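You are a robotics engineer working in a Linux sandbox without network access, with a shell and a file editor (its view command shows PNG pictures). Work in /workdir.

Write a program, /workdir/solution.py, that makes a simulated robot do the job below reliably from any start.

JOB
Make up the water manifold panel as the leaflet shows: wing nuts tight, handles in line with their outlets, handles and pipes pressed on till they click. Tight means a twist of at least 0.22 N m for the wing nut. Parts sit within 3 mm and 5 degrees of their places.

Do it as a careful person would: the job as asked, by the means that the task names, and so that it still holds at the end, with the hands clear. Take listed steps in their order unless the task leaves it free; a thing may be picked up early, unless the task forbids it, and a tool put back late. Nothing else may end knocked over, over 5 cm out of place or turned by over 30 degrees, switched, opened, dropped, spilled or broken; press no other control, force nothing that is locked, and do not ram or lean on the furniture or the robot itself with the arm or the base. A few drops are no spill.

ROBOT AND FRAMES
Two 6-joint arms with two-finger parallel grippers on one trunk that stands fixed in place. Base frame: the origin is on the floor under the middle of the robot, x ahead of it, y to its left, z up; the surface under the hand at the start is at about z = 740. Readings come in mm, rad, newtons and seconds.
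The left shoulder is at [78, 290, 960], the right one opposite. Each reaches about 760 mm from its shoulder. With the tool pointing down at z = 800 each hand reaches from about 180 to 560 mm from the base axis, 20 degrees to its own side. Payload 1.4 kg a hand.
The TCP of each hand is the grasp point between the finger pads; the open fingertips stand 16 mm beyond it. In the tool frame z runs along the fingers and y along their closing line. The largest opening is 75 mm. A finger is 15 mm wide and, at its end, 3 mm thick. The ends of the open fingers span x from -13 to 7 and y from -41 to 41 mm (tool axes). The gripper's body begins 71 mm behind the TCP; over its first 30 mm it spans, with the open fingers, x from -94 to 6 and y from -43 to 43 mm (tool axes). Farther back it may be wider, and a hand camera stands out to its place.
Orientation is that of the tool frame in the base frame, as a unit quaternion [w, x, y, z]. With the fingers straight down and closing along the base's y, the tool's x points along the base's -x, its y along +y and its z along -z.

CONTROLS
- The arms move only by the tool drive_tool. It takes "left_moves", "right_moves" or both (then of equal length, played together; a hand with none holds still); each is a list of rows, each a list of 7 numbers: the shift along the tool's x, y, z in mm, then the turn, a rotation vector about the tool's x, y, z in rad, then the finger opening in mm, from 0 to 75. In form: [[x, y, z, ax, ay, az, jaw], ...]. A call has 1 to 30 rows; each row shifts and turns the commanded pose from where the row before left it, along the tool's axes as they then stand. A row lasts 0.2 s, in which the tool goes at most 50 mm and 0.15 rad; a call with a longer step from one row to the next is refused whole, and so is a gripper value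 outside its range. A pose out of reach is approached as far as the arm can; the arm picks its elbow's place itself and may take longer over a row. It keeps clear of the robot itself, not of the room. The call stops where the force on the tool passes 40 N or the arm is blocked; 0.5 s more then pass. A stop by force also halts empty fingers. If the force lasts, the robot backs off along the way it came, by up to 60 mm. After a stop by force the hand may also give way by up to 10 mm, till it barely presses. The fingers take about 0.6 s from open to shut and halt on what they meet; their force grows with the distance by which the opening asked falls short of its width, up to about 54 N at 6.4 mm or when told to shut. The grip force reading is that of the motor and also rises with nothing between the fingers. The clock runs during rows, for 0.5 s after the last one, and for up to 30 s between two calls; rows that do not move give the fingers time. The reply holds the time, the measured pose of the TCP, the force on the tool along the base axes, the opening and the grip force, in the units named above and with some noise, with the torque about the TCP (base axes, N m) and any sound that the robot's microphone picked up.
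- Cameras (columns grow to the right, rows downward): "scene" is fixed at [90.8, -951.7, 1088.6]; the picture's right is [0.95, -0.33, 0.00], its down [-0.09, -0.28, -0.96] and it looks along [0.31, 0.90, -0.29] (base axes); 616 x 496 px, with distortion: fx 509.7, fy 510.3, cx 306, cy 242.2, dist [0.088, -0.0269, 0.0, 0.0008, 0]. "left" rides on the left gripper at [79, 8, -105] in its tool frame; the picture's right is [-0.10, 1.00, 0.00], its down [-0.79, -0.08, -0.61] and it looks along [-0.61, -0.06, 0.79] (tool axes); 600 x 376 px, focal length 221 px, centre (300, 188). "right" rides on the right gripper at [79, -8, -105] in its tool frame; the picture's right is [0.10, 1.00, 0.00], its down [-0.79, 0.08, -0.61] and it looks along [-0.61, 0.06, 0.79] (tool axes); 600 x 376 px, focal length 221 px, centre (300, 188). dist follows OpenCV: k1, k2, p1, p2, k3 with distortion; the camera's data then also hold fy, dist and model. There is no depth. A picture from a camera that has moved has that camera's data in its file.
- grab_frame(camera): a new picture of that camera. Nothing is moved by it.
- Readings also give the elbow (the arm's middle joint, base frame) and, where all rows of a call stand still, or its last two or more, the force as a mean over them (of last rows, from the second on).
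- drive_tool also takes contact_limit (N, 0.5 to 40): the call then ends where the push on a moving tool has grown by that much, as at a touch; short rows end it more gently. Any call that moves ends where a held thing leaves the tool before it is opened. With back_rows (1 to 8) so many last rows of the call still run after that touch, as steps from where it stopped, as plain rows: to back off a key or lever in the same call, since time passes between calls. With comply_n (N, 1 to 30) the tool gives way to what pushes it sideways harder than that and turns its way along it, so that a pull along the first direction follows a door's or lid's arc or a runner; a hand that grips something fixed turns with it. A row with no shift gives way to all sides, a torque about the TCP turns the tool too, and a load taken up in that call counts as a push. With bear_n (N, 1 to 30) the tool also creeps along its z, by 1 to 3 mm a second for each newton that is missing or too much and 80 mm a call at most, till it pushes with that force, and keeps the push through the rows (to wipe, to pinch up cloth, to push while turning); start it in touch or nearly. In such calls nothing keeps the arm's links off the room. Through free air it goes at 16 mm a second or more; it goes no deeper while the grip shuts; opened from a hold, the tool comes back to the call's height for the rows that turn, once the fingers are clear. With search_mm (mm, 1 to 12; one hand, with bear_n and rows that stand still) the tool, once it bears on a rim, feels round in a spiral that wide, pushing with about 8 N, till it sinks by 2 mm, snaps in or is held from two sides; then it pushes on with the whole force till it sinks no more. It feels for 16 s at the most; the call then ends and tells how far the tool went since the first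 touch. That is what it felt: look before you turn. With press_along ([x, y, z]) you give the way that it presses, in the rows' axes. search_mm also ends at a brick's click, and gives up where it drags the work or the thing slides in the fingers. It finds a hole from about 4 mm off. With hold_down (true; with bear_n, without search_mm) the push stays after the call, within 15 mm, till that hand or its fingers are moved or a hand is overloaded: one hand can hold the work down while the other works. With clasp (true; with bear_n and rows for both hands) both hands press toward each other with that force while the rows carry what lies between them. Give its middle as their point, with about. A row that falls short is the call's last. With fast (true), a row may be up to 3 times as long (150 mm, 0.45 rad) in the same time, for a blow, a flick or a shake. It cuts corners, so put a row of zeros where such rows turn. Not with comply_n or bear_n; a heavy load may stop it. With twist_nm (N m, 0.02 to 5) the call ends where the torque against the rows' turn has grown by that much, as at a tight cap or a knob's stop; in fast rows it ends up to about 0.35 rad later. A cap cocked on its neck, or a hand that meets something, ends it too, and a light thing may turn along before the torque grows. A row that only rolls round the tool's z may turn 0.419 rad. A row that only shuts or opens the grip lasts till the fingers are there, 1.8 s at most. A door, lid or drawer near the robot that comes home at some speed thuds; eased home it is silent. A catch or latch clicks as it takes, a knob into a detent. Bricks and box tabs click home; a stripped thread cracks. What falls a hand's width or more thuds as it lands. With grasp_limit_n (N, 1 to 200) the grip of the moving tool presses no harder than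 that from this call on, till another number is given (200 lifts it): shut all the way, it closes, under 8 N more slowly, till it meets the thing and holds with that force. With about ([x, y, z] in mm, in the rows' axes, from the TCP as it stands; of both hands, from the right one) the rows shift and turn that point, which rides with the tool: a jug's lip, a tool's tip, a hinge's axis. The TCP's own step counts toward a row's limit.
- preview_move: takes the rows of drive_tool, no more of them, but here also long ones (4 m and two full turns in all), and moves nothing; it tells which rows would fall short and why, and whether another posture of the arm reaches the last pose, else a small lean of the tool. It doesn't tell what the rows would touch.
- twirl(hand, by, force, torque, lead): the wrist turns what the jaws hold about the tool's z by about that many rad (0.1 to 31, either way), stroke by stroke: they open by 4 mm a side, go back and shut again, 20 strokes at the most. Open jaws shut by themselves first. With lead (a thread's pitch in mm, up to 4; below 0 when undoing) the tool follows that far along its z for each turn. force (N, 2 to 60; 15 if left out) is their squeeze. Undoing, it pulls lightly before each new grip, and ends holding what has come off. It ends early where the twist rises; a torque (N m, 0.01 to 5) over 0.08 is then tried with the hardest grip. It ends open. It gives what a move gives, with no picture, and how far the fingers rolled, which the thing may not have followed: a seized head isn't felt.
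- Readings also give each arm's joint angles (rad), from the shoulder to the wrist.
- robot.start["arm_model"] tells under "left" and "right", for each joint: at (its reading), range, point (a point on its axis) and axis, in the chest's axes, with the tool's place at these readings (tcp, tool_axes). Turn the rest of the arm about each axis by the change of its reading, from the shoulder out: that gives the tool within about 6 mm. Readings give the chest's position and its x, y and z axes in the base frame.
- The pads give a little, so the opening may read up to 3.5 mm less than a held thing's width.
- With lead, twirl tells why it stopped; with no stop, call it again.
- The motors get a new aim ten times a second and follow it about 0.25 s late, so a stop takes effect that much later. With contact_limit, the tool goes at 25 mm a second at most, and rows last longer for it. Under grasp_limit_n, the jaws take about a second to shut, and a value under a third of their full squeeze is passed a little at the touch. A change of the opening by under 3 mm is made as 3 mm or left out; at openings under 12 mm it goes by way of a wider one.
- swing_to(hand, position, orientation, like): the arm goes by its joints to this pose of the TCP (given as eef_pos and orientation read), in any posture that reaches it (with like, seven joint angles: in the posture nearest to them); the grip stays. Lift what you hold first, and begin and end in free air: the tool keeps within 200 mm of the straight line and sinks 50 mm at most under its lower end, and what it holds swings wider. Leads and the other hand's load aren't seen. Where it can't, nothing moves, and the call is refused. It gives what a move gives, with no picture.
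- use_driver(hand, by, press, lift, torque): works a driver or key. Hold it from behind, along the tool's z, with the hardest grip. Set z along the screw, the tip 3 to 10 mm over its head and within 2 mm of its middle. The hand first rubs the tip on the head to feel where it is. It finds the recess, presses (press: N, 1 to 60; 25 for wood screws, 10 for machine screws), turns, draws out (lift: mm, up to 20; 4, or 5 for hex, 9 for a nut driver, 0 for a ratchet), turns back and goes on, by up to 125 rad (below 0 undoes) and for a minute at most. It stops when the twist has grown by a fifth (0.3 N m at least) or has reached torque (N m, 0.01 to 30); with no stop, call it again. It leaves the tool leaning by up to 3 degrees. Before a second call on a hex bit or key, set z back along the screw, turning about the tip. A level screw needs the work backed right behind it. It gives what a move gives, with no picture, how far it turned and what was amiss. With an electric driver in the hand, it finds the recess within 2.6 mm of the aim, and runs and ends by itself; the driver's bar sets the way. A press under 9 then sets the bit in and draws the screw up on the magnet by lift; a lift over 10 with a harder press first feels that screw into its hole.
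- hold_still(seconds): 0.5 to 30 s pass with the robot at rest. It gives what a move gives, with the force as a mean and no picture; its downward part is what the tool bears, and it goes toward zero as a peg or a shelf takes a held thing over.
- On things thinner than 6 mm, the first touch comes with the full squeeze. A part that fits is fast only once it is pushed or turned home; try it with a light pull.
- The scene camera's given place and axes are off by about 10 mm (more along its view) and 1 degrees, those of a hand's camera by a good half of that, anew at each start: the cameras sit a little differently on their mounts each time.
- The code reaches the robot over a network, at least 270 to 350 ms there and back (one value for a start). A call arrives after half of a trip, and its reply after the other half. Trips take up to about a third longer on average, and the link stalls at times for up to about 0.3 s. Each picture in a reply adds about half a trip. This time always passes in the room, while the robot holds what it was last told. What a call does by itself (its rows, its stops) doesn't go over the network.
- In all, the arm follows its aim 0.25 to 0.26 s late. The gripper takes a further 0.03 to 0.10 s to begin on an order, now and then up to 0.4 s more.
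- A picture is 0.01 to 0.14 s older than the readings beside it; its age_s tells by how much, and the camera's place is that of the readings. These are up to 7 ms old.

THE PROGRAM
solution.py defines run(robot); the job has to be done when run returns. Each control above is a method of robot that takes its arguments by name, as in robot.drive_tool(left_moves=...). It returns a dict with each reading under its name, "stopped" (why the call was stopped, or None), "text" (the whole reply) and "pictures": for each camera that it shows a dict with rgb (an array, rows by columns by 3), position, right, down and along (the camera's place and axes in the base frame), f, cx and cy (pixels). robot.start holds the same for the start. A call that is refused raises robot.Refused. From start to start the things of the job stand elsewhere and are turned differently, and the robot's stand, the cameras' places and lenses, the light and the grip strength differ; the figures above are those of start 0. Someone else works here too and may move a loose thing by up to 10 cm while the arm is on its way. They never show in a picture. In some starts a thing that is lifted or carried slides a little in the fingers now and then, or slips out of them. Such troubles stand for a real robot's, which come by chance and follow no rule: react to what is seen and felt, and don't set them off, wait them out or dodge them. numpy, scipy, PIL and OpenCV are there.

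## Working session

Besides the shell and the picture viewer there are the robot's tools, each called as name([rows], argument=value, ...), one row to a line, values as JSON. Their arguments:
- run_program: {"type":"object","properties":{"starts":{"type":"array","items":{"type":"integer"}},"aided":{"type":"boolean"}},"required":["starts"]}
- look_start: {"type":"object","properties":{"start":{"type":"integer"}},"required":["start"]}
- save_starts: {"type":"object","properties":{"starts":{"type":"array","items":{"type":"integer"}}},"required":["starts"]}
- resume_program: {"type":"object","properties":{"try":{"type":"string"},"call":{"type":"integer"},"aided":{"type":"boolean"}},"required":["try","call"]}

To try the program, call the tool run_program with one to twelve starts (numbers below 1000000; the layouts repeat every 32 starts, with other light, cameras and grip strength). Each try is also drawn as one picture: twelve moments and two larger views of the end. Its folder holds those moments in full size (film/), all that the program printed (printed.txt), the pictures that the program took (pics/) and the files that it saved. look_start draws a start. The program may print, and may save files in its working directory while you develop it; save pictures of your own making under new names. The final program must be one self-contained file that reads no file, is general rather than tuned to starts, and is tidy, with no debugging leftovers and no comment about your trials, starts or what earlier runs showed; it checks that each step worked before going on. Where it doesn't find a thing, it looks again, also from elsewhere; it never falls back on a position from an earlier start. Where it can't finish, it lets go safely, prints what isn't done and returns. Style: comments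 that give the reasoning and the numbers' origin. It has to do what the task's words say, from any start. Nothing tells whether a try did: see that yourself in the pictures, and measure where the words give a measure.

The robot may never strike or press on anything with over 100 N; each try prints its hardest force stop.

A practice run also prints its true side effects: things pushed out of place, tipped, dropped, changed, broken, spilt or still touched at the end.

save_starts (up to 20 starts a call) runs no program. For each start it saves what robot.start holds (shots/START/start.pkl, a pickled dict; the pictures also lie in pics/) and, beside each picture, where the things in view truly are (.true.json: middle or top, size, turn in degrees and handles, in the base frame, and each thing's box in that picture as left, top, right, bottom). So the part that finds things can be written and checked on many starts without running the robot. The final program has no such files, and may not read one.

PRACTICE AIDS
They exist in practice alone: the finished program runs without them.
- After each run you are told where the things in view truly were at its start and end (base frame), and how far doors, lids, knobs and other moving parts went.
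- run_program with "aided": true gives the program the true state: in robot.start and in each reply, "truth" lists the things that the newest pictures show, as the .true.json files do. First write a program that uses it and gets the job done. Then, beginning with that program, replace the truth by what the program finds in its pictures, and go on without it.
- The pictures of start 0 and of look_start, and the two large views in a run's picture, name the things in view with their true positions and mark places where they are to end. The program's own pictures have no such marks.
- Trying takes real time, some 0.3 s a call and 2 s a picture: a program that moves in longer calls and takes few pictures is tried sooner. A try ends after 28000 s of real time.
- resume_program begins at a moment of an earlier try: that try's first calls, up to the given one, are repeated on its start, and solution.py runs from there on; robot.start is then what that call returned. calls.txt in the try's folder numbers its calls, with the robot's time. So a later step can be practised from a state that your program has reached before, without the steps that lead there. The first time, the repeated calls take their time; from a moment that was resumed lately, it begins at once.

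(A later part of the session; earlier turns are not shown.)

```bash
cd /workdir; cat src/arm.py src/space.py
```

```text
# ---------------------------------------------------------------- moving

class Trouble(Exception):
    """A step did not work; the message says how."""


class Slipped(Trouble):
    """What the hand held is gone."""


def tool(azimuth, lean, roll=0):
    """The fingers lean from straight down toward the azimuth, and the hand is rolled about them."""
    return spin(UP, azimuth) @ spin([0, -1, 0], lean) @ spin(UP, roll) @ DOWN


def poses(R, p):
    T = np.zeros(np.broadcast_shapes(R.shape[:-2], np.shape(p)[:-1]) + (4, 4))
    T[..., :3, :3], T[..., :3, 3], T[..., 3, 3] = R, p, 1
    return T


def moved(T, shift):
    return poses(T[..., :3, :3], T[..., :3, 3] + shift)


def backed(T, way):
    return moved(T, -way * T[..., :3, 2])


def apart(A, B):
    """The distance and the angle between two poses."""
    return np.linalg.norm(A[:3, 3] - B[:3, 3]), np.linalg.norm(rotvec(A[:3, :3].T @ B[:3, :3]))


def blend(A, B, shares):
    v = rotvec(A[:3, :3].T @ B[:3, :3])
    return [pose(A[:3, :3] @ rot(v * t), A[:3, 3] + (B[:3, 3] - A[:3, 3]) * t) for t in shares]


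def between(A, B, step, turn):
    """Poses from A to B; the last steps shrink, since a joint that stops from speed overshoots by chance."""
    distance, angle = apart(A, B)
    rows, steps = max(distance / step, angle / turn), [min(1.5 / step, 1)]
    while sum(steps) < rows:
        steps.append(min(steps[-1] * 1.7, 1))
    return blend(A, B, np.cumsum(steps[::-1]) / sum(steps))


class Arm(Limb):
    """Poses given to it are true ones; its aim is the pose last commanded, in the readings' terms."""
    # By how much the aim may lead each joint before it turns, in rad, by the readings. The elbow's
    # sign is opposite so that, in a tremor, it takes back most of what the shoulder moves the hand.
    FRICTION = np.array([3.5, 9, -10, 12, 12, 14]) / 1000
    SOFT = np.array([3, 2.8, 2.2, 55, 47, 45]) / 1000   # rad by which each joint lags for a N m, likewise
    TREMOR = np.array([3, -2.8, 2.5, -2.1, 1.7, -1.4, 1.1, -0.9, 0])
    CLEAR = 10   # mm that a travelling hand keeps beyond its margins, as it trails and cuts corners

    def __init__(self, world, robot, hand):
        super().__init__(world, robot.start, hand)
        self.robot, self.side = robot, 1 if hand == 'left' else -1
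        self.aim, self.jaw = read_pose(robot.start, hand), 75.0
        self.other, self.reply, self.sounds = None, robot.start, ''
        self.hold(None)
        self.rest = np.array([-1.05, -0.2, 1.9, 1.35, np.pi / 2, 0])   # hand down, out at its own side

    @property
    def read(self):
        return self.chain.fk(self.q)

    @property
    def lead(self):
        return self.chain.ik(self.aim)[0] - self.q

    @property
    def column(self):
        return self.chain.point[0], self.T[:3, 3]

    @property
    def parked(self):
        return self.chain.point[0], self.chain.fk(self.rest)[:3, 3]

    @property
    def force(self):
        return np.linalg.norm(self.reply.get(self.hand + '_mean force', self.reply[self.hand + '_force']))

    def hold(self, part):
        self.held, self.trim = part, 0
        self.bear(0)

    def bear(self, push):
        """From now on the tool is to push straight down with so many N: that counts as a load below zero."""
        self.load, self._T = (self.held.kind.mass if self.held else 0) - push / 9.81, None

    def sag(self, q):
        """By how much the aim must lead each joint to bear the load."""
        p, axes, T = self._joints(q)
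        point = carry(T @ self.held.local, self.held.shape.middle[None]) if self.held else T[:3, 3]
        return self.trim + self.SOFT * (np.cross(point - p, 9.81e-3 * self.load * UP) * axes).sum(1)

    def _note(self, reply):
        self.sounds += str(reply.get('heard', ''))
        for arm in self, self.other:
            arm.reply = reply
            arm.set(arm.chain.ik(read_pose(reply, arm.hand))[0], reply[arm.hand + '_opening'])
        return reply['stopped']

    def _call(self, rows, **how):
        return self._note(self.robot.drive_tool(**{self.hand + '_moves': [[*map(float, row), self.jaw] for row in rows]}, **how))

    def take_aim(self):
        """Names the aim outright, where the tool stands: rows only add to it, and a stop leaves it unknown."""
        aim = self.chain.fk(self.q + self.sag(self.q))
        with suppress(self.robot.Refused):
            self._note(self.robot.swing_to(hand=self.hand, position=aim[:3, 3].tolist(), like=self.reply[self.hand + '_joint angles'],
                                           orientation=np.roll(Rot.from_matrix(aim[:3, :3]).as_quat(), 1).tolist()))
            self.aim = aim

    def drive(self, aims, rest=0, **how):
        """Runs through these aims and rests; returns why it was stopped, if it was."""
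        rows, reached = [], [self.aim]
        for a, b in zip([self.aim, *aims], aims):   # a row may go 50 mm and 0.15 rad
            for aim in blend(a, b, np.linspace(0, 1, int(max(np.divide(apart(a, b), (49, 0.149)))) + 2)[1:]):
                step = inv(reached[-1]) @ aim   # the robot takes a row to 0.1 mm; the next one makes up the rest
                rows.append(np.r_[step[:3, 3].round(1), rotvec(step[:3, :3]).round(4)])
                reached.append(reached[-1] @ nudge(np.roll(rows[-1], 3)))
        rows += [np.zeros(6)] * rest
        for first in range(0, len(rows), 30):
            stopped = self._call(rows[first:first + 30], **how)
            self.aim = reached[:first + 31][-1]
            if stopped:   # the arm falls back to where it was stopped, and about there lies its new aim
                self._call(np.zeros((2, 6)))
                self.aim = self.read
            if self.held is not None and self.jaw == 0 and self.opening < 0.6 * self.held.width - 2:
                raise Slipped('the %s slipped out of the fingers' % self.held.name)
            if stopped:
                return stopped

    def grip(self, opening):
        self.jaw = float(np.clip(opening, 0, 75))
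        self.drive([], 2)

    def line(self, T, step=10, rest=1, **how):
        """Goes straight to a pose, keeping the lead that the aim has over the soft joints."""
        return self.drive(between(self.aim, self.chain.fk(self.reading(T) + self.lead), step, 0.1), rest, **how)

    def follow(self, way, **how):
        """Moves along a curve from where it stands; the aim leads each joint by its friction, so that it keeps to it."""
        q = np.array([self.q] + [self.reading(T) for T in way])
        leads = 0.8 * abs(self.FRICTION) * np.tanh(np.gradient(q, axis=0) / 0.004)
        leads[0] *= 0.5
        return self.drive(self.chain.fk(q + leads), 1, **how)

    def relax(self):
        """Takes the aim back to where the tool is, so that it no longer pushes."""
        T = self.T
        self.bear(0)
        q = self.reading(T)
        if abs((self.q + self.lead - q) / self.FRICTION).max() > 1:
            self.drive(between(self.aim, self.chain.fk(q), 12, 0.1), 1)

    def settle(self, T, shake=3):
        """Goes to a pose exactly: a dying tremor of the aim leaves each joint in the middle of its friction."""
        q = self.reading(T)
        goal = self.chain.fk(q + self.sag(q))
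        way = between(self.aim, goal, 6, 0.09) + [goal] * 4
        tremor = np.r_[np.zeros(max(len(way) - len(self.TREMOR), 0)), self.TREMOR.clip(-shake, shake)]
        q = self.chain.ik(np.array(way + [goal] * (len(tremor) - len(way))))[0]
        stopped = self.drive(self.chain.fk(q + np.outer(tremor, self.FRICTION)))
        if stopped:
            raise Trouble('the %s arm was %s' % (self.hand, stopped))

    def line_up(self, T, shake=2.5):
        """Settles in free air till the joints happen to stop right, and learns how a heavy load drags on them."""
        for _ in range(4):
            self.settle(T, shake)
            self.trim += 0.6 * (self.reading(T) - self.q) * (self.load > 0)
            if np.less(apart(self.T, T), (1.3, 0.017)).all():
                break

    def reaches(self, T, relief):
        """The room to the joints' limits at these poses; below 0 also where the forearm comes too low,
        or where the fingers' roots, which the robot reckons as wide open, come near its stand."""
        room = self.room(T)
        roots = carry(inv(self._base()) @ T, np.array([(x, y, -62) for x in (-92, 6) for y in (-68, 68)]))
        room[(roots[..., ::2] < np.add(relief.STAND, 5)).all(2).any(1)] = -1
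        near = np.nonzero(room > 0)[0]
        if len(near):
            F = self.chain.frames(self.chain.ik(inv(self._base()) @ T[near])[0])[2]
            elbow, joint = self.chain.point[2:4]
            forearm = carry(self._base() @ F, joint + np.outer([-0.1, 0, 0.1, 0.2, 0.35], elbow - joint))
            room[near[(forearm[..., 2] - relief.top(forearm, -2)).min(1) < 50]] = -1
        return room

    def clearance(self, T, relief):
        """How far the hand and what it holds stay beyond their margins at each of these poses."""
        T = T.astype('f4')
        clear = (relief.gap(carry(T, skin(max(self.opening, self.jaw))), 1) - SKIN_MARGIN).min(1)
        if self.held is not None:
            clear = np.minimum(clear, relief.gap(carry(T @ self.held.local, self.held.shape.points), 1).min(1) - 2)
        return clear

    def way_out(self, q, relief):
        """Joint angles along the straight line by which the hand gets from q into free air: back, or up with a load."""
        T, way = self.true(q), np.arange(0, 80, 3)
        T = moved(T, np.outer(way, -T[:3, 2] if self.held is None else UP))
        clear, room = self.clearance(T, relief), self.room(T)
        able = np.cumprod((clear > min(clear[0], 3) - 1.5) & (room > min(room[0], 0.03) - 0.01))
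        last = np.where(able, clear.clip(None, self.CLEAR) - way / 50, -99).argmax()
        return self.chain.ik(inv(self._base()) @ T[:last + 1])[0] - self._bend(q)

    def way_to(self, q, relief):
        """A free way to q in three legs: out, across by the joints with the shoulder raised as needed, and in.

        Returns the joint angles along it and the share of full speed at each, or None."""
        out, into = self.way_out(self.q, relief), self.way_out(q, relief)[::-1]
        t, ways = np.linspace(0, 1, 121)[:, None], []
        for lift, early in [(0, 0)] + [(lift, early) for lift in (0.06, 0.15, 0.3, 0.5) for early in (0, 0.15)]:
            along = np.clip((t - early) / (1 - 2 * early), 0, 1)
            way = out[-1] + (into[0] - out[-1]) * along
            way[:, 1] -= lift * np.sin(np.pi * np.minimum(np.minimum(t, 1 - t) * 2, 0.5))[:, 0]
            T = self._base() @ self.chain.fk(way + self._bend(self.q) * (1 - along) + self._bend(q) * along)
            clear = self.clearance(T, relief)
            ends, gone = clear[[0, -1]], np.linalg.norm(T[:, None, :3, 3] - T[[0, -1], :3, 3], axis=2)
            if (clear > (np.minimum(ends, 3) - 1.5 + gone / 20).min(1).clip(None, 4)).all():
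                spare = (clear - (ends - 1.5 + gone / 3).min(1).clip(None, self.CLEAR)).min()
                ways.append((spare - lift, way, clear))
                if spare >= 0:
                    break
        if ways:
            _, way, clear = max(ways, key=lambda way: way[0])
            pace = np.r_[[0.25] * len(out), np.interp(clear, [3, self.CLEAR + 2], [0.3, 1]), [0.25] * len(into)]
            return np.vstack([out, way, into]), pace

    def go(self, T, relief, rest=3):
        """Takes the hand through free air to a pose."""
        self.take_aim()
        q = self.reading(T)
        plan = self.way_to(q, relief)
        if plan is None:
            raise Trouble('no free way for the %s arm' % self.hand)
        way, pace = plan
        A = self.chain.fk(way)
        turns = np.arccos(np.clip((np.einsum('nij,nij->n', A[1:, :3, :3], A[:-1, :3, :3]) - 1) / 2, -1, 1))
        steps = np.r_[0, np.maximum(np.linalg.norm(np.diff(A[:, :3, 3], axis=0), axis=1) / 36, turns / 0.13)] + 1e-6
        gone = np.cumsum(steps)   # in rows at full speed; the pace takes about three rows to change
        rows = np.cumsum(steps / (pace + 0.45 * abs(gone - gone[:, None])).min(1))
        way += self.lead + np.outer(gone / gone[-1], self.sag(q) - self.lead)
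        at = np.linspace(0, rows[-1], int(rows[-1]) + 2)[1:]
        stopped = self.drive(self.chain.fk(np.array([np.interp(at, rows, joint) for joint in way.T]).T), rest)
        # Friction alone reads up to about 15 N; more than that, with the aim well ahead, is a touch.
        if self.force > 17 and abs((self.lead - self.sag(q)) / self.FRICTION).max() > 2.5:
            self.relax()
            stopped = 'it touched something'
        if stopped or apart(self.T, T)[0] > 25:
            raise Trouble('the %s arm fell short: %s' % (self.hand, stopped))

    def picture(self):
        reply = self.robot.grab_frame(camera=self.hand)
        self.sounds += str(reply.get('heard', ''))
        view = View(self, reply['pictures'][self.hand])
        self.set(view.q)
        self.age()
        return view


# ---------------------------------------------------------------- free space

def _hand_points():
    """Points on the hand's skin, the side to which the jaws move each, and the margin that each wants."""
    sections = np.vstack([FINGER, [-61, -92, 5, 2.7, 31]])
    rows = []
    for z in (15.5, 13, 10, 6, 2, -3, -8, -14, -20, -27, -34, -42, -51, -61):
        x0, x1, y0, y1 = (np.interp(-z, -sections[:, 0], column) for column in sections.T[1:])
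        depth = 15.5 - z
        for x in np.linspace(x0, x1, int((x1 - x0) / (5 + depth / 8)) + 2):
            rows += [(x, side * y, z, side, 1 + depth / 16) for side in (1, -1) for y in (y0, y1)]
    rows += [(x, y, -71, 0, 6) for x in np.linspace(-94, 6, 6) for y in np.linspace(-43, 43, 6)]
    rows += [(x, y, -101, 0, 7) for x in np.linspace(-94, 6, 5) for y in (-46, 0, 46)]
    rows += [(x, y, -110, 0, 9) for x in (18, 32, 46, 60) for y in (-9, 9)]   # the camera's stalk, and the camera
    rows += [(92 + x, y, -116 + z, 0, 10) for x, z in ((-17, 0), (-9, 15), (9, 15), (17, 0), (5, -17)) for y in (-17, 0, 17)]
    rows += [(x, y, z, 0, 9) for z in (-135, -165, -200) for x, y in
             ((-5, 0), (-25, 32), (-25, -32), (-60, 38), (-60, -38), (-100, 36), (-100, -36), (-132, 15), (-132, -15))]
    rows = np.array(rows, 'f4')
    return rows[:, :3], rows[:, 3:4] * np.array([0, 0.5, 0], 'f4'), rows[:, 4]


SKIN, SKIN_OPENS, SKIN_MARGIN = _hand_points()


def skin(opening):
    return SKIN + SKIN_OPENS * np.asarray(opening, 'f4')[..., None, None]


class Relief:
    """The room as a map of heights on a 1 mm grid, as one arm has to mind it."""
    CORNER, SIZE = np.array([0, -850]), (950, 1500)
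    STEPS = np.array([0, 1, 2, 4, 7, 11, 17, 24], 'f4')   # the map is also kept widened by so many mm
    STAND = 165, 862   # the front edge and the top of the plate that carries the arms, by preview_move

    def __init__(self, things, posts=()):
        height = self.height = np.full(self.SIZE, BENCH_Z, 'f4')
        height[:self.STAND[0], 350:1350] = self.STAND[1]
        for thing in things:
            for solid in thing.shape.solids * (not thing.rough):
                self._draw(solid, thing.T)
        for p in posts:   # the other arm's foot and hand
            self._draw(rod(NONE, 2, p[:2], 125, 0, 1400), np.eye(4))
        maps = [height]
        for r in range(int(self.STEPS[-1])):
            height = cv2.dilate(height, cv2.getStructuringElement(cv2.MORPH_RECT if r % 3 == 1 else cv2.MORPH_CROSS, (3, 3)))
            if r + 1 in self.STEPS:
                maps.append(height)
        self.maps = np.array(maps).reshape(len(maps), -1)

    def _draw(self, solid, T):
        corners, normals = carry(T, solid.corners) - np.append(self.CORNER, 0), solid.normals @ T[:3, :3].T
        low, high = (np.clip(c[:2], 0, self.SIZE).astype(int) for c in (corners.min(0), corners.max(0) + 2))
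        patch, up = self.height[low[0]:high[0], low[1]:high[1]], normals[:, 2] > 0.1
        if patch.size:
            hull = cv2.convexHull(np.rint((corners[:, :2] - low)[:, ::-1] * 8).astype('i4'))
            covered = cv2.fillConvexPoly(np.zeros(patch.shape, 'u1'), hull, 1, shift=3) > 0
            x, y = (np.arange(low[k], high[k]) + self.CORNER[k] - T[k, 3] for k in (0, 1))
            faces = [(d - n[0] * x[:, None] - n[1] * y) / n[2] for n, d in zip(normals[up], solid.offsets[up])]
            np.maximum(patch, np.min(faces, 0) + T[2, 3], out=patch, where=covered)

    def cells(self, p):
        i = np.rint(p[..., :2] - self.CORNER).astype('i4')
        return i[..., 0].clip(0, self.SIZE[0] - 1) * self.SIZE[1] + i[..., 1].clip(0, self.SIZE[1] - 1)

    def top(self, p, step=0):
        return self.maps[step][self.cells(p)]

    def gap(self, p, below=2):
        """About how far points are from what stands there; at rest a gap below counts double, as heights are surer."""
        cells, gap = self.cells(p), -99
        for r, heights in zip(self.STEPS, self.maps):
            gap = np.maximum(gap, np.minimum(r + 0.5, below * (p[..., 2] - heights[cells])))
        return gap

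    def slack(self, T, opening):
        """The hand's least gap at each of these poses, as a multiple of the margin that it wants."""
        T, slack = T.astype('f4'), np.zeros(len(T))
        opening = np.broadcast_to(opening, len(T))
        for i in range(0, len(T), 500):
            part = slice(i, i + 500)
            slack[part] = (self.gap(carry(T[part], skin(opening[part]))) / SKIN_MARGIN).min(1)
        return slack

    def hides(self, eyes, p, own=25, step=4):
        """Whether something stands between each eye and its point; so many mm at the point are its own."""
        way = (eyes - p)[:, None]
        shares = (np.arange(own, 200, 3)[:, None] / np.linalg.norm(way, axis=2, keepdims=True)).clip(0, 1)
        steps = eyes[:, None] - way * (1 - shares)
        return (self.top(steps, step) > steps[..., 2]).any(1)
```

```bash
cd /workdir; cat src/plan.py; cat exp/full.py exp/p12.py exp/debug.py
```

```text
# ---------------------------------------------------------------- grips and routes

X, Y, Z = np.eye(3)
NEVER = 1e3   # the cost of what cannot be done


def round_about(axis, first, angles):
    return [spin(axis, a) @ first for a in np.radians(angles)]


class Kind:
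    """A sort of part: its shape, how it can lie, what turns leave it the same, and how it can be held.

    A pinch is a point of the part, the closing lines through it, its width there, how far
    beyond the TCP that point may lie, and a cost that grows as the hold gets less sure.
    grips[i, k] is the tool's pose in the part's axes: the i-th way to hold it, in its k-th like copy.
    least is the share of its edges that a search must match; grey parts match other things more easily."""
    CLEAR = 5   # mm between each open finger and the part

    def __init__(self, name, shape, rests, same, pinches, least=0.35, mass=0.0, topples=False):
        self.name, self.shape, self.least, self.mass, self.topples = name, shape, least, mass, topples
        self.small = shape.radius < 30
        self.rests = [self.resting(spin(X, np.radians(a))) for a in rests]
        self.same = np.array([pose(R, shape.middle * Z - R @ (shape.middle * Z)) for R in same])
        self.flip = pose(spin(X, np.pi), shape.middle - spin(X, np.pi) @ shape.middle)
        self.pattern = Pattern(shape)
        grips = []
        for point, lines, width, depths, cost in pinches:
            for y in lines:
                for z in round_about(y, unit(np.cross(y, np.cross(y, Z)) if abs(y[2]) < 0.9 else X), range(0, 360, 10)):
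                    R = np.array([np.cross(y, z), y, z]).T
                    # The pad's middle lies 2 mm to the fingers' wide side; near their tips it holds less well.
                    grips += [(pose(R, point - R @ [-2 + max(d - 10, 0) / 2, 0, d]), width, d, cost + max(d - 6, 0) ** 2 / 40) for d in depths]
        T, width, depth, cost = map(np.array, zip(*grips))
        fits = shape.depth(carry(T, skin(width)), 1).max(1) < 0.8
        for way in (0, 8, 16, 28):
            fits[fits] = shape.depth(carry(backed(T[fits], way), skin(width[fits] + 2 * self.CLEAR)), 3).max(1) < -2
        self.grips, self.width, self.depth, self.cost = self.same @ T[fits, None], width[fits], depth[fits], cost[fits]
        self.opening, self.by_tips = self.width + 2 * self.CLEAR, self.small & (self.width > 30)

    def distrust(self, way):
        """A grip has failed: from now on it and those like it cost more."""
        alike = (self.grips[:, :, :3, 2] @ self.grips[way, 0, :3, 2] > 0.9).any(1)
        self.cost += 2 * (alike & (self.width == self.width[way]) & (self.depth >= self.depth[way]))

    def resting(self, R):
        """The pose in which the part, turned so, touches a plane with its middle over the origin."""
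        return pose(R, np.r_[-(R @ self.shape.middle)[:2], -(self.shape.corners @ R[2]).min()])


def manifold_kind(colour):
    side = 1 if colour == RED else -1
    # The middle branch lies under the centre of mass; the body offers room between the branches.
    pinches = [(np.array([side * x, 0, 0]), round_about(X, k * Y, range(-30, 31, 10)), 20.3, (8,), 0) for x in (33, 41) for k in (1, -1)]
    pinches += [(np.array([0, y, 0]), round_about(Y, k * X, range(-30, 31, 10)), 30.4, (8,), 0.6) for y in (25, -25) for k in (1, -1)]
    return Kind('hot manifold' if colour == RED else 'cold manifold', manifold_shape(colour), (0,), [np.eye(3)], pinches, 0.4, 0.3)


def bar_kind():
    pinches = [(np.array([x, 0, z]), [Y], 16, depths, abs(x) / 60 + cost) for x in (-45, -36, -26, 0, 26, 36, 45) for z in (3.5, 8.5)
               for depths, cost in (((8, 11), 0), ((12.5,), 3))]
    pinches += [(np.array([x, 0, 6]), [Z], 12, (8, 11, 12.5), abs(x) / 60) for x in (-42, -24, 0, 24, 42)]
    same = [spin(Z, a) @ spin(X, b) for a in (0, np.pi) for b in (0, np.pi)]
    return Kind('clamp bar', bar_shape(), (0, 90), same, pinches, 0.48, topples=True)


def nut_kind():
    # The wings' tips slope, so the very ends of the fingers are good for turning it but hardly for lifting it.
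    pinches = [(np.array([0, 0, 6.5]), [Y], 14.8, (8, 11), 0), (np.array([0, 0, 13.5]), [X], 37.6, (8, 10.5), 0.3),
               (np.array([0, 0, 14.5]), [X], 37.6, (12.5,), 7)]
    return Kind('wing nut', nut_shape(), (0, 90, 180), [np.eye(3), spin(Z, np.pi)], pinches, 0.53)


def handle_kind(colour):
    pinches = [(np.array([0, 0, 10]), [Y], 16, (7, 10, 12), 0), (np.array([0, 0, 10]), [X], 39.6, (7, 10, 12), 0.1),
               (np.array([0, 0, 8.5]), [Z, -Z], 17, (10,), 0.1)]
    return Kind('red handle' if colour == RED else 'blue handle', handle_shape(colour), (0, 87, 180),
                [np.eye(3), spin(Z, np.pi)], pinches)


def pipe_kind(colour):
    pinches = [(np.array([0, 0, 72]), [X], 16, (0, 9), 0)]
    same = [spin(Z, a) @ spin(X, b) for a in np.radians(range(0, 360, 15)) for b in (0, np.pi)]
    return Kind('red pipe' if colour == RED else 'blue pipe', pipe_shape(colour), (0, 90), same, pinches, 0.42)


def lean_of(T):
    return np.arccos(np.clip(-T[..., 2, 2], -1, 1))


def pose_costs(arm, relief, T, opening, rise):
    """What it costs to have the open hand at each of these poses, and to get to and from them."""
    shape, opening, T = T.shape[:-2], np.broadcast_to(opening, T.shape[:-2]).ravel(), T.reshape(-1, 4, 4)
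    lean, cost = lean_of(T), np.full(len(T), 2 * NEVER)
    # The gripper's body meets the bench at a lean of about 55 degrees; only higher up can it lean more.
    ok = np.nonzero(lean < np.minimum(0.95 + (T[:, 2, 3] - BOARD_Z).clip(0) / 150, 1.5))[0]
    room, slack = np.full((2, len(T)), 9.)
    for way in (lambda T: T, lambda T: backed(T, 35), lambda T: moved(T, rise * UP)):
        room[ok] = np.minimum(room[ok], arm.reaches(way(T[ok]), relief))
        ok = ok[room[ok] > 0.04]
    for way in (0, 14, 35):
        slack[ok] = np.minimum(slack[ok], relief.slack(backed(T[ok], way), opening[ok]))
        cost[ok] = NEVER + 0.55 - slack[ok]   # tells a search how near it has come
        ok = ok[slack[ok] > 0.55]
    blind = relief.hides((backed(T[ok], 15) @ arm.lens)[:, :3, 3], T[ok, :3, 3], 45, 2)
    # A closing line that slopes shoves the part with its lower finger.
    cost[ok] = (lean[ok] / 0.6) ** 2 + 1.2 / slack[ok] ** 2 + 0.08 / room[ok] + 3 * T[ok, 2, 1] ** 2 + 2 * blind
    return cost.reshape(shape)


def picks(arm, relief, bare, part):
    """For each way to hold the part: the cost and the pose of the best pick where it lies.

    bare is the relief without the part: on it, the jaws must be free to shut. In a tight place
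    the hand may stand somewhat askew or aside, as the shutting jaws square the part."""
    kind = part.kind
    way, copy = np.nonzero(arm.room(part.T @ kind.grips) > -0.3)
    way, copy = (index[lean_of(part.T @ kind.grips[way, copy]) < 1.6] for index in (way, copy))
    small = min(25 / kind.shape.radius, 1)
    usual = np.array([0.22, 0.07, 0.3 * small, 4, 3, 3, 4])   # turns, shifts and the gap beside each finger
    off, tried = np.zeros((len(way), 7)), []
    for turn in range(4):
        pinch = pose(None, [-2, 0, 10])
        T = part.T @ kind.grips[way, copy] @ pinch @ poses(rot(off[:, :3]), off[:, 3:6]) @ inv(pinch)
        opening = np.minimum(kind.width[way] + 2 * (kind.CLEAR + off[:, 6]), 75)
        cost = pose_costs(arm, relief, T, opening, 30) + ((off / usual) ** 2).sum(1)
        for share in (0, 0.5):
            ok = np.nonzero(cost < NEVER)[0]
            cost[ok] += NEVER * (bare.slack(T[ok], kind.width[way[ok]] * (1 - share) + opening[ok] * share) < 0.2)
        tried.append((way, cost, T))
        if not len(way) or cost.min() < 2 and not turn:
            break
        parents = np.repeat(np.argsort(cost)[:250], 14)
        way, copy = way[parents], copy[parents]
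        off = (off[parents] + DICE.normal(size=(len(way), 7)) * usual * 0.7 ** (turn + 1)).clip(-1.8 * usual, 1.8 * usual)
        off[:, 5] = np.maximum(off[:, 5], np.minimum(kind.depth[way] - 13, 0))   # the pads must still cover it
    way, cost, T = map(np.concatenate, zip(*tried))
    # Pinched by its tips, a part on its side may roll on its hub: seldom under a hand that leans less than 30 degrees.
    rolls = 25 * (lean_of(T) - 0.52).clip(0) * (abs(part.T[2, 2]) < 0.7)
    cost += kind.by_tips[way] * (rolls + part.exposed * (3 + 10 * lean_of(T) + 3 * kind.cost[way]))
    best = [(2 * NEVER, None)] * len(kind.grips)
    for i in np.argsort(-cost):
        best[way[i]] = cost[i], T[i]
    return best


def eased(places, grips, kind):
    """The poses in which to let a part go so that it settles at these places.

    A small part rights itself from about 40 degrees, so up to 18 of a strong lean are saved.
    A bar that was taken up on its edge is let go 43 degrees from flat; it falls flat from 53."""
    T = places @ grips
    axis, tilt = unit(np.cross(UP, T[..., :3, 2]) + 1e-9), (lean_of(T) - 0.45).clip(0, 0.31) * kind.small
    if kind.topples:
        axis = places[..., :3, 0] * np.sign((places[..., :3, 0] * axis).sum(-1, keepdims=True))
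        tilt = 0.75 * (abs(T[..., 2, 1] * places[..., 2, 2]) > 0.9)
    R = rot((axis * tilt[..., None]).reshape(-1, 3)).reshape(T.shape[:-2] + (3, 3))
    middle = carry(places, kind.shape.middle[None])[..., 0, :]
    return poses(R, middle - np.einsum('...ij,...j->...i', R, middle) + (0.5 + 10 * tilt[..., None]) * UP) @ places


def shoves(arm, relief, bare):
    """The cost, first pose and shift of the best push of the shut fingers that takes a cornered part into the open.

    The part is what the relief has more than the bare one. I reckon that it goes straight, or 2 mm aside along a wall."""
    own = (relief.height > bare.height).astype('u1')
    floor = np.median(bare.height[own > 0])
    free = cv2.distanceTransform((abs(bare.height - floor) < 3).astype('u1'), cv2.DIST_L2, 3).ravel().clip(0, 25)
    walls = cv2.erode(bare.height, np.ones((5, 5))).ravel() > floor + 3
    rim = max(cv2.findContours(own, cv2.RETR_EXTERNAL, cv2.CHAIN_APPROX_NONE)[0], key=len)[:, 0, ::-1]
    dx, dy = (slope[tuple(rim.T)] for slope in np.gradient(cv2.GaussianBlur(own.astype('f4'), (0, 0), 2)))
    rim = rim + relief.CORNER

    def rate(place, slant, back, length, *attitude):
        k = (place * (len(rim) - 1)).astype(int)
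        way = spin(UP, np.arctan2(dy, dx)[k] + slant)[..., 0]
        gone = rim[::len(rim) // 40 + 1] + np.linspace(0, 1, 7)[:, None, None, None] * (way[:, :2] * length[:, None])[:, None]
        blocked, room = walls[bare.cells(gone)].sum(2), free[bare.cells(gone[::6])]
        far = np.linalg.norm(gone[::6].mean(2) - arm.chain.point[0, :2], axis=2)
        before, after = room.min(2) + room.mean(2) - ((far - 360) / 35) ** 2   # about 360 mm out the hand can lean every way
        tip, shift, R = np.c_[rim[k], 0 * k] - way * back[:, None], way * (back + length)[:, None], tool(*attitude)
        shares = np.linspace(0, 1, 7)
        tip[:, 2] = bare.top(tip + shares[:, None, None] * shift, 2).max(0) + 3.5
        T = poses(R, tip - R @ [1, 0, FINGER[0, 0]])
        cost = 3 * NEVER * ((blocked > blocked[0]).any(0) | (after < before + 3) | (tip[:, 2] > relief.top(rim[k], 3) - 4))
        for share in shares:
            ok = np.nonzero(cost < 2 * NEVER)[0]
            cost[ok] = np.maximum(cost[ok], pose_costs(arm, bare if share else relief, moved(T[ok], share * shift[ok]), 0, 30))
        return cost + (3 * slant ** 2 + back / 8 + length / 30 - (after - before) / 3) * (cost < NEVER), T, shift

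    # The rubber tips hold on a face while they push within about 35 degrees of square to it.
    low, high = np.array([(0, 1), (-0.6, 0.6), (5, 28), (12, 70), (-4, 4), (0, 0.95), (-4, 4)]).T
    trials = DICE.uniform(low, high, (20000, 7))
    for size in 0.4, 0.25, 0.15, 0.1, 0.06, 0.04, 0.02, 0.01:   # each young trial differs from its parent in some respects
        best = trials[np.argsort(rate(*trials.T)[0])[:120]]
        steps = DICE.normal(size=(2400, 7)) * (DICE.random((2400, 7)) < 0.4) * size * (high - low)
        trials = np.vstack([best, (np.repeat(best, 20, 0) + steps).clip(low, high)])
    return min(zip(*rate(*trials.T)), key=lambda shove: shove[0])


class Route:
    """The cheapest way of a part to one of its goals, set down and gripped anew as often as needed."""
    REGRIP = 4   # what one more stop on the way costs

    def __init__(self, part, picks, reliefs, goals, goal_costs, stops):
        kind, self.part, self.reliefs = part.kind, part, reliefs
        self.picks = picks
        self.places = {arm: np.broadcast_to(goals[:, None, None], (len(goals),) + kind.grips.shape) for arm in reliefs}
        self.then = {arm: goal_costs(arm, reliefs[arm], goals[:, None, None] @ kind.grips, kind.opening[:, None]) for arm in reliefs}
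        self.goals = len(goals)
        self._choose()
        if self.cost > 2 * self.REGRIP and len(stops):
            self._add_stops(stops[:, None, None])
            self._choose()

    def _costs(self, arm, T):
        return pose_costs(arm, self.reliefs[arm], T, self.part.kind.opening[:, None], 30)

    def _add_stops(self, stops):
        kind, arms = self.part.kind, list(self.reliefs)
        drops = eased(stops, kind.grips, kind)
        up = np.array([self._costs(arm, stops @ kind.grips).min(2) + kind.cost for arm in arms])
        down = np.array([self._costs(arm, drops @ kind.grips) + self.REGRIP for arm in arms])
        onward = np.array([self.then[arm].min((0, 2)) for arm in arms])
        for _ in range(4):
            value = (up + onward[:, None]).min((0, 2))
            onward = np.minimum(onward, (down.min(3) + value[:, None]).min(1))
        self.stops = stops[:, 0, 0]
        for arm, costs in zip(arms, down):
            self.places[arm] = np.concatenate([self.places[arm], drops])
            self.then[arm] = np.concatenate([self.then[arm], costs + value[:, None, None]])

    def _choose(self):
        kind = self.part.kind
        totals = {arm: [pick[0] for pick in self.picks[arm]] + kind.cost + self.then[arm].min((0, 2)) for arm in self.reliefs}
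        self.arm = arm = min(totals, key=lambda arm: totals[arm].min())
        self.way, self.cost = totals[arm].argmin(), totals[arm].min()
        then = self.then[arm][:, self.way]
        place, copy = np.unravel_index(then.argmin(), then.shape)
        if self.cost >= NEVER:
            return
        self.pick = inv(self.part.T) @ self.picks[arm][self.way][1]
        # Of the like copies of the grip, one is the pick's as the part lies, and one suits the next place.
        self.grip = min(kind.grips[self.way], key=lambda G: np.dot(apart(G, self.pick), (1, 100)))
        self.hold = kind.grips[self.way, copy]
        self.goal = place if place < self.goals else None
        self.target = self.places[arm][place, self.way, copy]
        self.settled = self.target if place < self.goals else self.stops[place - self.goals]
_print = print; SEAT = [None]; NSTEP = [0]; TROUBLES = []
def rel(b, part):
    """truth of the part in the true panel's frame (middle), yaw and tilt"""
    T = b.robot.truth or []; P = [t for t in T if 'panel' in t['name']]
    if P: b.true_panel = P[0]
    if not hasattr(b, 'true_panel'): return ''
    P = b.true_panel; words = part.name.split(); c = [t for t in T if all(w in t['name'] for w in words)]
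    if not c: return ''
    R = spin(UP, np.radians(P['yaw'] + 90)); mine = carry(inv(b.panel.T), part.middle[None])[0]
    f = lambda t: (np.array(t['centre']) - [*P['centre'][:2], 772]) @ R
    t = min(c, key=lambda t: np.linalg.norm(f(t) - mine))
    return 'true-est %s yaw %d tilt %d' % ((f(t) - mine).round(1), (t['yaw'] - P['yaw'] + 90) % 180 - 90, t['tilt']) if np.linalg.norm(f(t) - mine) < 30 else 'true?'
def ms(b, part, seat): s, t, y = b.miss(part, seat); return '%s t%.1f y%.1f' % (s.round(1), t, y)
def job_hooks():
    global print
    def print(*a):
        say('PRINT', *a); TROUBLES.append(' '.join(map(str, a)).replace('Trouble: ', '')[:70])
    NOTE.append(lambda b, arm: (ms(b, arm.held, SEAT[0]) + ' ' + rel(b, arm.held)) if arm.held is not None and SEAT[0] is not None else rel(b, WATCH[0] or arm.held) if WATCH[0] or arm.held else '')
    @hook(Job, 'attempt')
    def _(f, b, step, *a):
        say('STEP', step.__name__, *[getattr(x, 'name', '') for x in a[:1]]); ok = f(b, step, *a)
        if ok and step.__name__ != 'park': NSTEP[0] += 1; mark(b, '%02d' % NSTEP[0])
        dump()
        if len(TROUBLES) >= MOST[0] or os.path.exists('/workdir/STOP') or os.path.exists('STOP'): raise KeyboardInterrupt
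        return ok
    @hook(Hands, 'route')
    def _(f, b, part, *a):
        t = time.time(); r = f(b, part, *a)
        say('ROUTE', part.name, part.middle.round(), 'tilt %.0f cost %.1f' % (np.degrees(np.arccos(part.T[2, 2].clip(-1, 1))), r.cost), r.arm.hand, 'w', part.kind.width[r.way], 'd', part.kind.depth[r.way], 'lean', np.degrees([lean_of(part.T @ r.pick), lean_of(r.target @ r.hold)]).round(), 'goal', r.goal, r.target[:3, 3].round(), '%.0fs' % (time.time() - t)); return r
    @hook(Hands, 'shove')
    def _(f, b, part): say('SHOVE', part.name, part.middle.round()); f(b, part); say('SHOVED', part.middle.round())
    @hook(Hands, 'take')
    def _(f, b, r): SEAT[0] = None; ROUTE[0] = r; f(b, r); ROUTE[0] = None
    @hook(Arm, 'grip')
    def _(f, a, o):
        r = ROUTE[0]; e = err(a.T, r.part.T @ r.pick) if r and o == 0 else None; f(a, o)
        if e is not None: say(' grip', e, a.opening)
    @hook(Hands, 'offer')
    def _(f, b, arm, seat, mouth): SEAT[0] = seat; f(b, arm, seat, mouth)
    @hook(Arm, 'settle')
    def _(f, a, T, shake=3):
        f(a, T, shake)
        if shake < 2: say(' down' if shake else ' press', ms(BENCH[0], a.held, SEAT[0]) if SEAT[0] is not None and a.held else err(a.T, T), 'push %.0f' % (((a.held.kind.mass if a.held else 0) - a.load) * 9.81), 'F', a.reply.get(a.hand + '_mean force', a.reply[a.hand + '_force']), a.sounds)
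        else: say(' settle', a.hand[0], err(a.T, T), 'lead', ((a.lead - a.sag(a.q)) * 1000).round(), *(['trim', (a.trim * np.ones(6) * 1000).round()] if a.load > 0 else []))
    @hook(Arm, 'take_aim')
    def _(f, a):
        T, t = a.T, a.reply['time']; f(a)
        if apart(T, a.T)[0] > 3 or a.reply['time'] == t: say(' AIM moved', err(a.T, T), a.reply['time'] - t)
    @hook(Job, 'check')
    def _(f, b, part, seat, *a): say('CHECK', part.name, ms(b, part, seat), rel(b, part)); f(b, part, seat, *a)
    @hook(Job, 'plan_stroke')
    def _(f, b, nut, snug):
        p = f(b, nut, snug); PLAN[0] = '%s w%.0f d%.0f lean %.0f plan %.2f' % (p[0].hand[0], nut.kind.width[p[1]], nut.kind.depth[p[1]], np.degrees(lean_of(nut.T @ p[2])), p[3][-1]); return p
    @hook(Job, 'stroke')
    def _(f, b, nut, snug):
        FOLLOW[0] = ''; out = f(b, nut, snug); say('STROKE', PLAN[0], out, 'z %.1f' % (inv(b.panel.T) @ nut.T)[2, 3], FOLLOW[0]); return out
    @hook(Arm, 'follow')
    def _(f, a, way, **how):
        out = f(a, way, **how); FOLLOW[0] += ' %.0fN/%.2f' % (np.linalg.norm(a.reply[a.hand + '_force']), a.reply[a.hand + '_ft_torque'][2]); return out
MOST = [14]; RESUME = [None]; ROUTE = [None]; PLAN = [None]; FOLLOW = ['']
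MORE.append(job_hooks)
def experiment(robot):
    try:
        if RESUME[0]: NSTEP[0] = int(RESUME[0][-6:-4]); resumed(robot, RESUME[0], Job).build()
        else: RUN(robot)
    except KeyboardInterrupt: _print('ABORTED')
    finally: _print(len(TROUBLES) - 1, 'troubles:', '; '.join(TROUBLES[:6] + TROUBLES[6:][-2:]))
def p12():
    @hook(Job, 'tighten')
    def _(f, b, nut): nut.tight = True
    @hook(Job, 'press')
    def _(f, b, arm, local, place, depth):
        if arm.held is not None and len(TROUBLES) < 9:
            b.lower(arm, local, place, 1, 4, 4, 0); return 'snap' in arm.sounds
        say('POKE', arm.hand, 'lean %.0f' % np.degrees(lean_of(arm.T)), 'x up %.2f' % arm.T[2, 0]); POKE[0] = local, place
        out = f(b, arm, local, place, depth); POKE[0] = None; return out
    @hook(Arm, 'settle')
    def _(f, a, T, shake=3):
        f(a, T, shake)
        if POKE[0]: say('   at', ((a.T @ POKE[0][0] - POKE[0][1])[:3, 3]).round(1))
    @hook(Job, 'press_home')
    def _(f, b, arm, seat):
        part = arm.held; f(b, arm, seat); say('HOME', part.name, ms(b, part, seat), rel(b, part))
POKE = [None]
MORE.append(p12)

# ---- development only
import pickle, time, os, sys, traceback, copy
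np.set_printoptions(suppress=True, linewidth=200, precision=2)
LOG = dict(views=[], calls=[]); T0 = time.time(); NCALL = [0]; VERBOSE = [0]; START = [None]; BENCH = [None]
def say(*a):
    s = '[%d %.0fs] ' % (NCALL[0], time.time() - T0) + ' '.join(str(x) for x in a)
    open('trace.txt', 'a').write(s + '\n')
def err(A, B):
    return np.r_[A[:3, 3] - B[:3, 3], np.degrees(rotvec(A[:3, :3] @ B[:3, :3].T))].round(1)
class Spy:
    def __init__(s, r): s.r = r; s.start = r.start; s.Refused = r.Refused; s.truth = r.start.get('truth')
    def __getattr__(s, n):
        f = getattr(s.r, n)
        def g(**k):
            NCALL[0] += 1; out = f(**k)
            if out.get('truth'): s.truth = out['truth']
            LOG['calls'].append((NCALL[0], n, k, {a: b for a, b in out.items() if a not in ('pictures', 'text')}))
            if n != 'grab_frame':
                h = k.get('hand') or ('left' if 'left_moves' in k else 'right')
                extra = [l for l in out['text'].split('\n') if not l.startswith(('time', 'left', 'right', 'chest', 'stopped')) and 'so far' not in l]
                if VERBOSE[0] or out['stopped'] or extra:
                    say('   ', len(k.get(h + '_moves', [])), {a: b for a, b in k.items() if 'moves' not in a}, out.get(h + '_eef_pos'), 'F', out.get(h + '_mean force', out.get(h + '_force')), 'M', out.get(h + '_ft_torque'), 'o', out.get(h + '_opening'), (out['stopped'] or '')[:80], extra or '')
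            return out
        return g
def state(b):
    m = b.world.members
    return dict(P=b.world.P.copy(), m=[{k: (('ref', m.index(v)) if any(v is x for x in m) else v) for k, v in t.__dict__.items()
        if k in ('local', 'carrier', 'error', 'q', 'q_seen', 'load', 'balance', 'aim', 'jaw', 'held', 'mount', 'seat', 'opening', 'way', 'width', 'cornered', 'home', 'trim', 'misses', 'tight', 'stalls')} for t in m], leaflet=b.leaflet.local.copy())
def restore(b, s):
    if 'leaflet' in s: b.leaflet.local = s['leaflet']
    m = b.world.members; b.world.P = s['P'].copy() if 'P' in s else b.world.P
    for t, d in zip(m, s['m']):
        for k, v in d.items():
            if k not in ('opening',): setattr(t, k, m[v[1]] if isinstance(v, tuple) and len(v) and isinstance(v[0], str) and v[0] == 'ref' else v)
        if 'opening' in d: t.set(t.q, d['opening'])
def mark(b, name):
    say('MARK', name); pickle.dump(dict(state(b), call=NCALL[0], start=START[0]), open('mark_%s.pkl' % name, 'wb'))
def short(t): return ''.join(w[:3] for w in t.name.split()[:2])
def hook(cls, name):
    def deco(g):
        f = getattr(cls, name); setattr(cls, name, lambda s, *a, **k: g(f, s, *a, **k))
    return deco
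def log_view(b, v):
    st = state(b); del st['P']; LOG['views'].append(dict(copy.deepcopy(st), call=NCALL[0], hand=v.limb.hand, report={b.world.members.index(t): r for t, r in v.report.items()})); v.index = len(LOG['views']) - 1
def hooks():
    @hook(Lookout, '__init__')
    def _(f, b, robot): f(b, robot); BENCH[0] = b
    @hook(View, 'anchor')
    def _(f, v, thing):
        f(v, thing); b = BENCH[0]; log_view(b, v); arm = v.limb
        say(' look', v.index, arm.hand[0], ' '.join('%s %.2f' % (short(t), q) for t, (q, n) in v.report.items() if n > 25 and (q < .45 and t.name != 'fingers' or t is arm.held or t is b.panel or t is WATCH[0])), *[f(b, arm) for f in NOTE])
    @hook(Lookout, 'look')
    def _(f, b, arm, watch=None, *a, **k): WATCH[0] = watch; return f(b, arm, watch, *a, **k)
    @hook(Search, 'share')
    def _(f, s, T):
        q = f(s, T); say(' search', s.kind.name, s.point.round(), '->', carry(T, s.kind.shape.middle[None])[0].round(), 'tilt %.0f' % np.degrees(np.arccos(T[2, 2].clip(-1, 1))), '%.2f' % q); return q
    for name in MORE: name()
WATCH = [None]; MORE = []; NOTE = []
def dump(): LOG['start'] = START[0]; pickle.dump(LOG, open('log.pkl', 'wb'))
RUN = run
def run(robot):
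    r = Spy(robot); START[0] = robot.start; hooks()
    try: experiment(r)
    except Exception: print(traceback.format_exc()[-300:]); say(traceback.format_exc())
    dump(); print('calls', NCALL[0], 'secs', round(time.time() - T0), 'cpu', round(time.process_time()))
def resumed(robot, path, cls):
    s = pickle.load(open(path, 'rb')); now = robot.start; robot.start = START[0] = s['start']; b = cls(robot); restore(b, s); NCALL[0] = s['call']; b.surveyed = True
    return b
def truth(b, word, near):
    c = [t for t in b.robot.truth or [] if word in t['name']]
    if not c: return None
    t = min(c, key=lambda t: np.linalg.norm(np.array(t['centre']) - near)); return t['centre'], t['yaw'], t['tilt']
```

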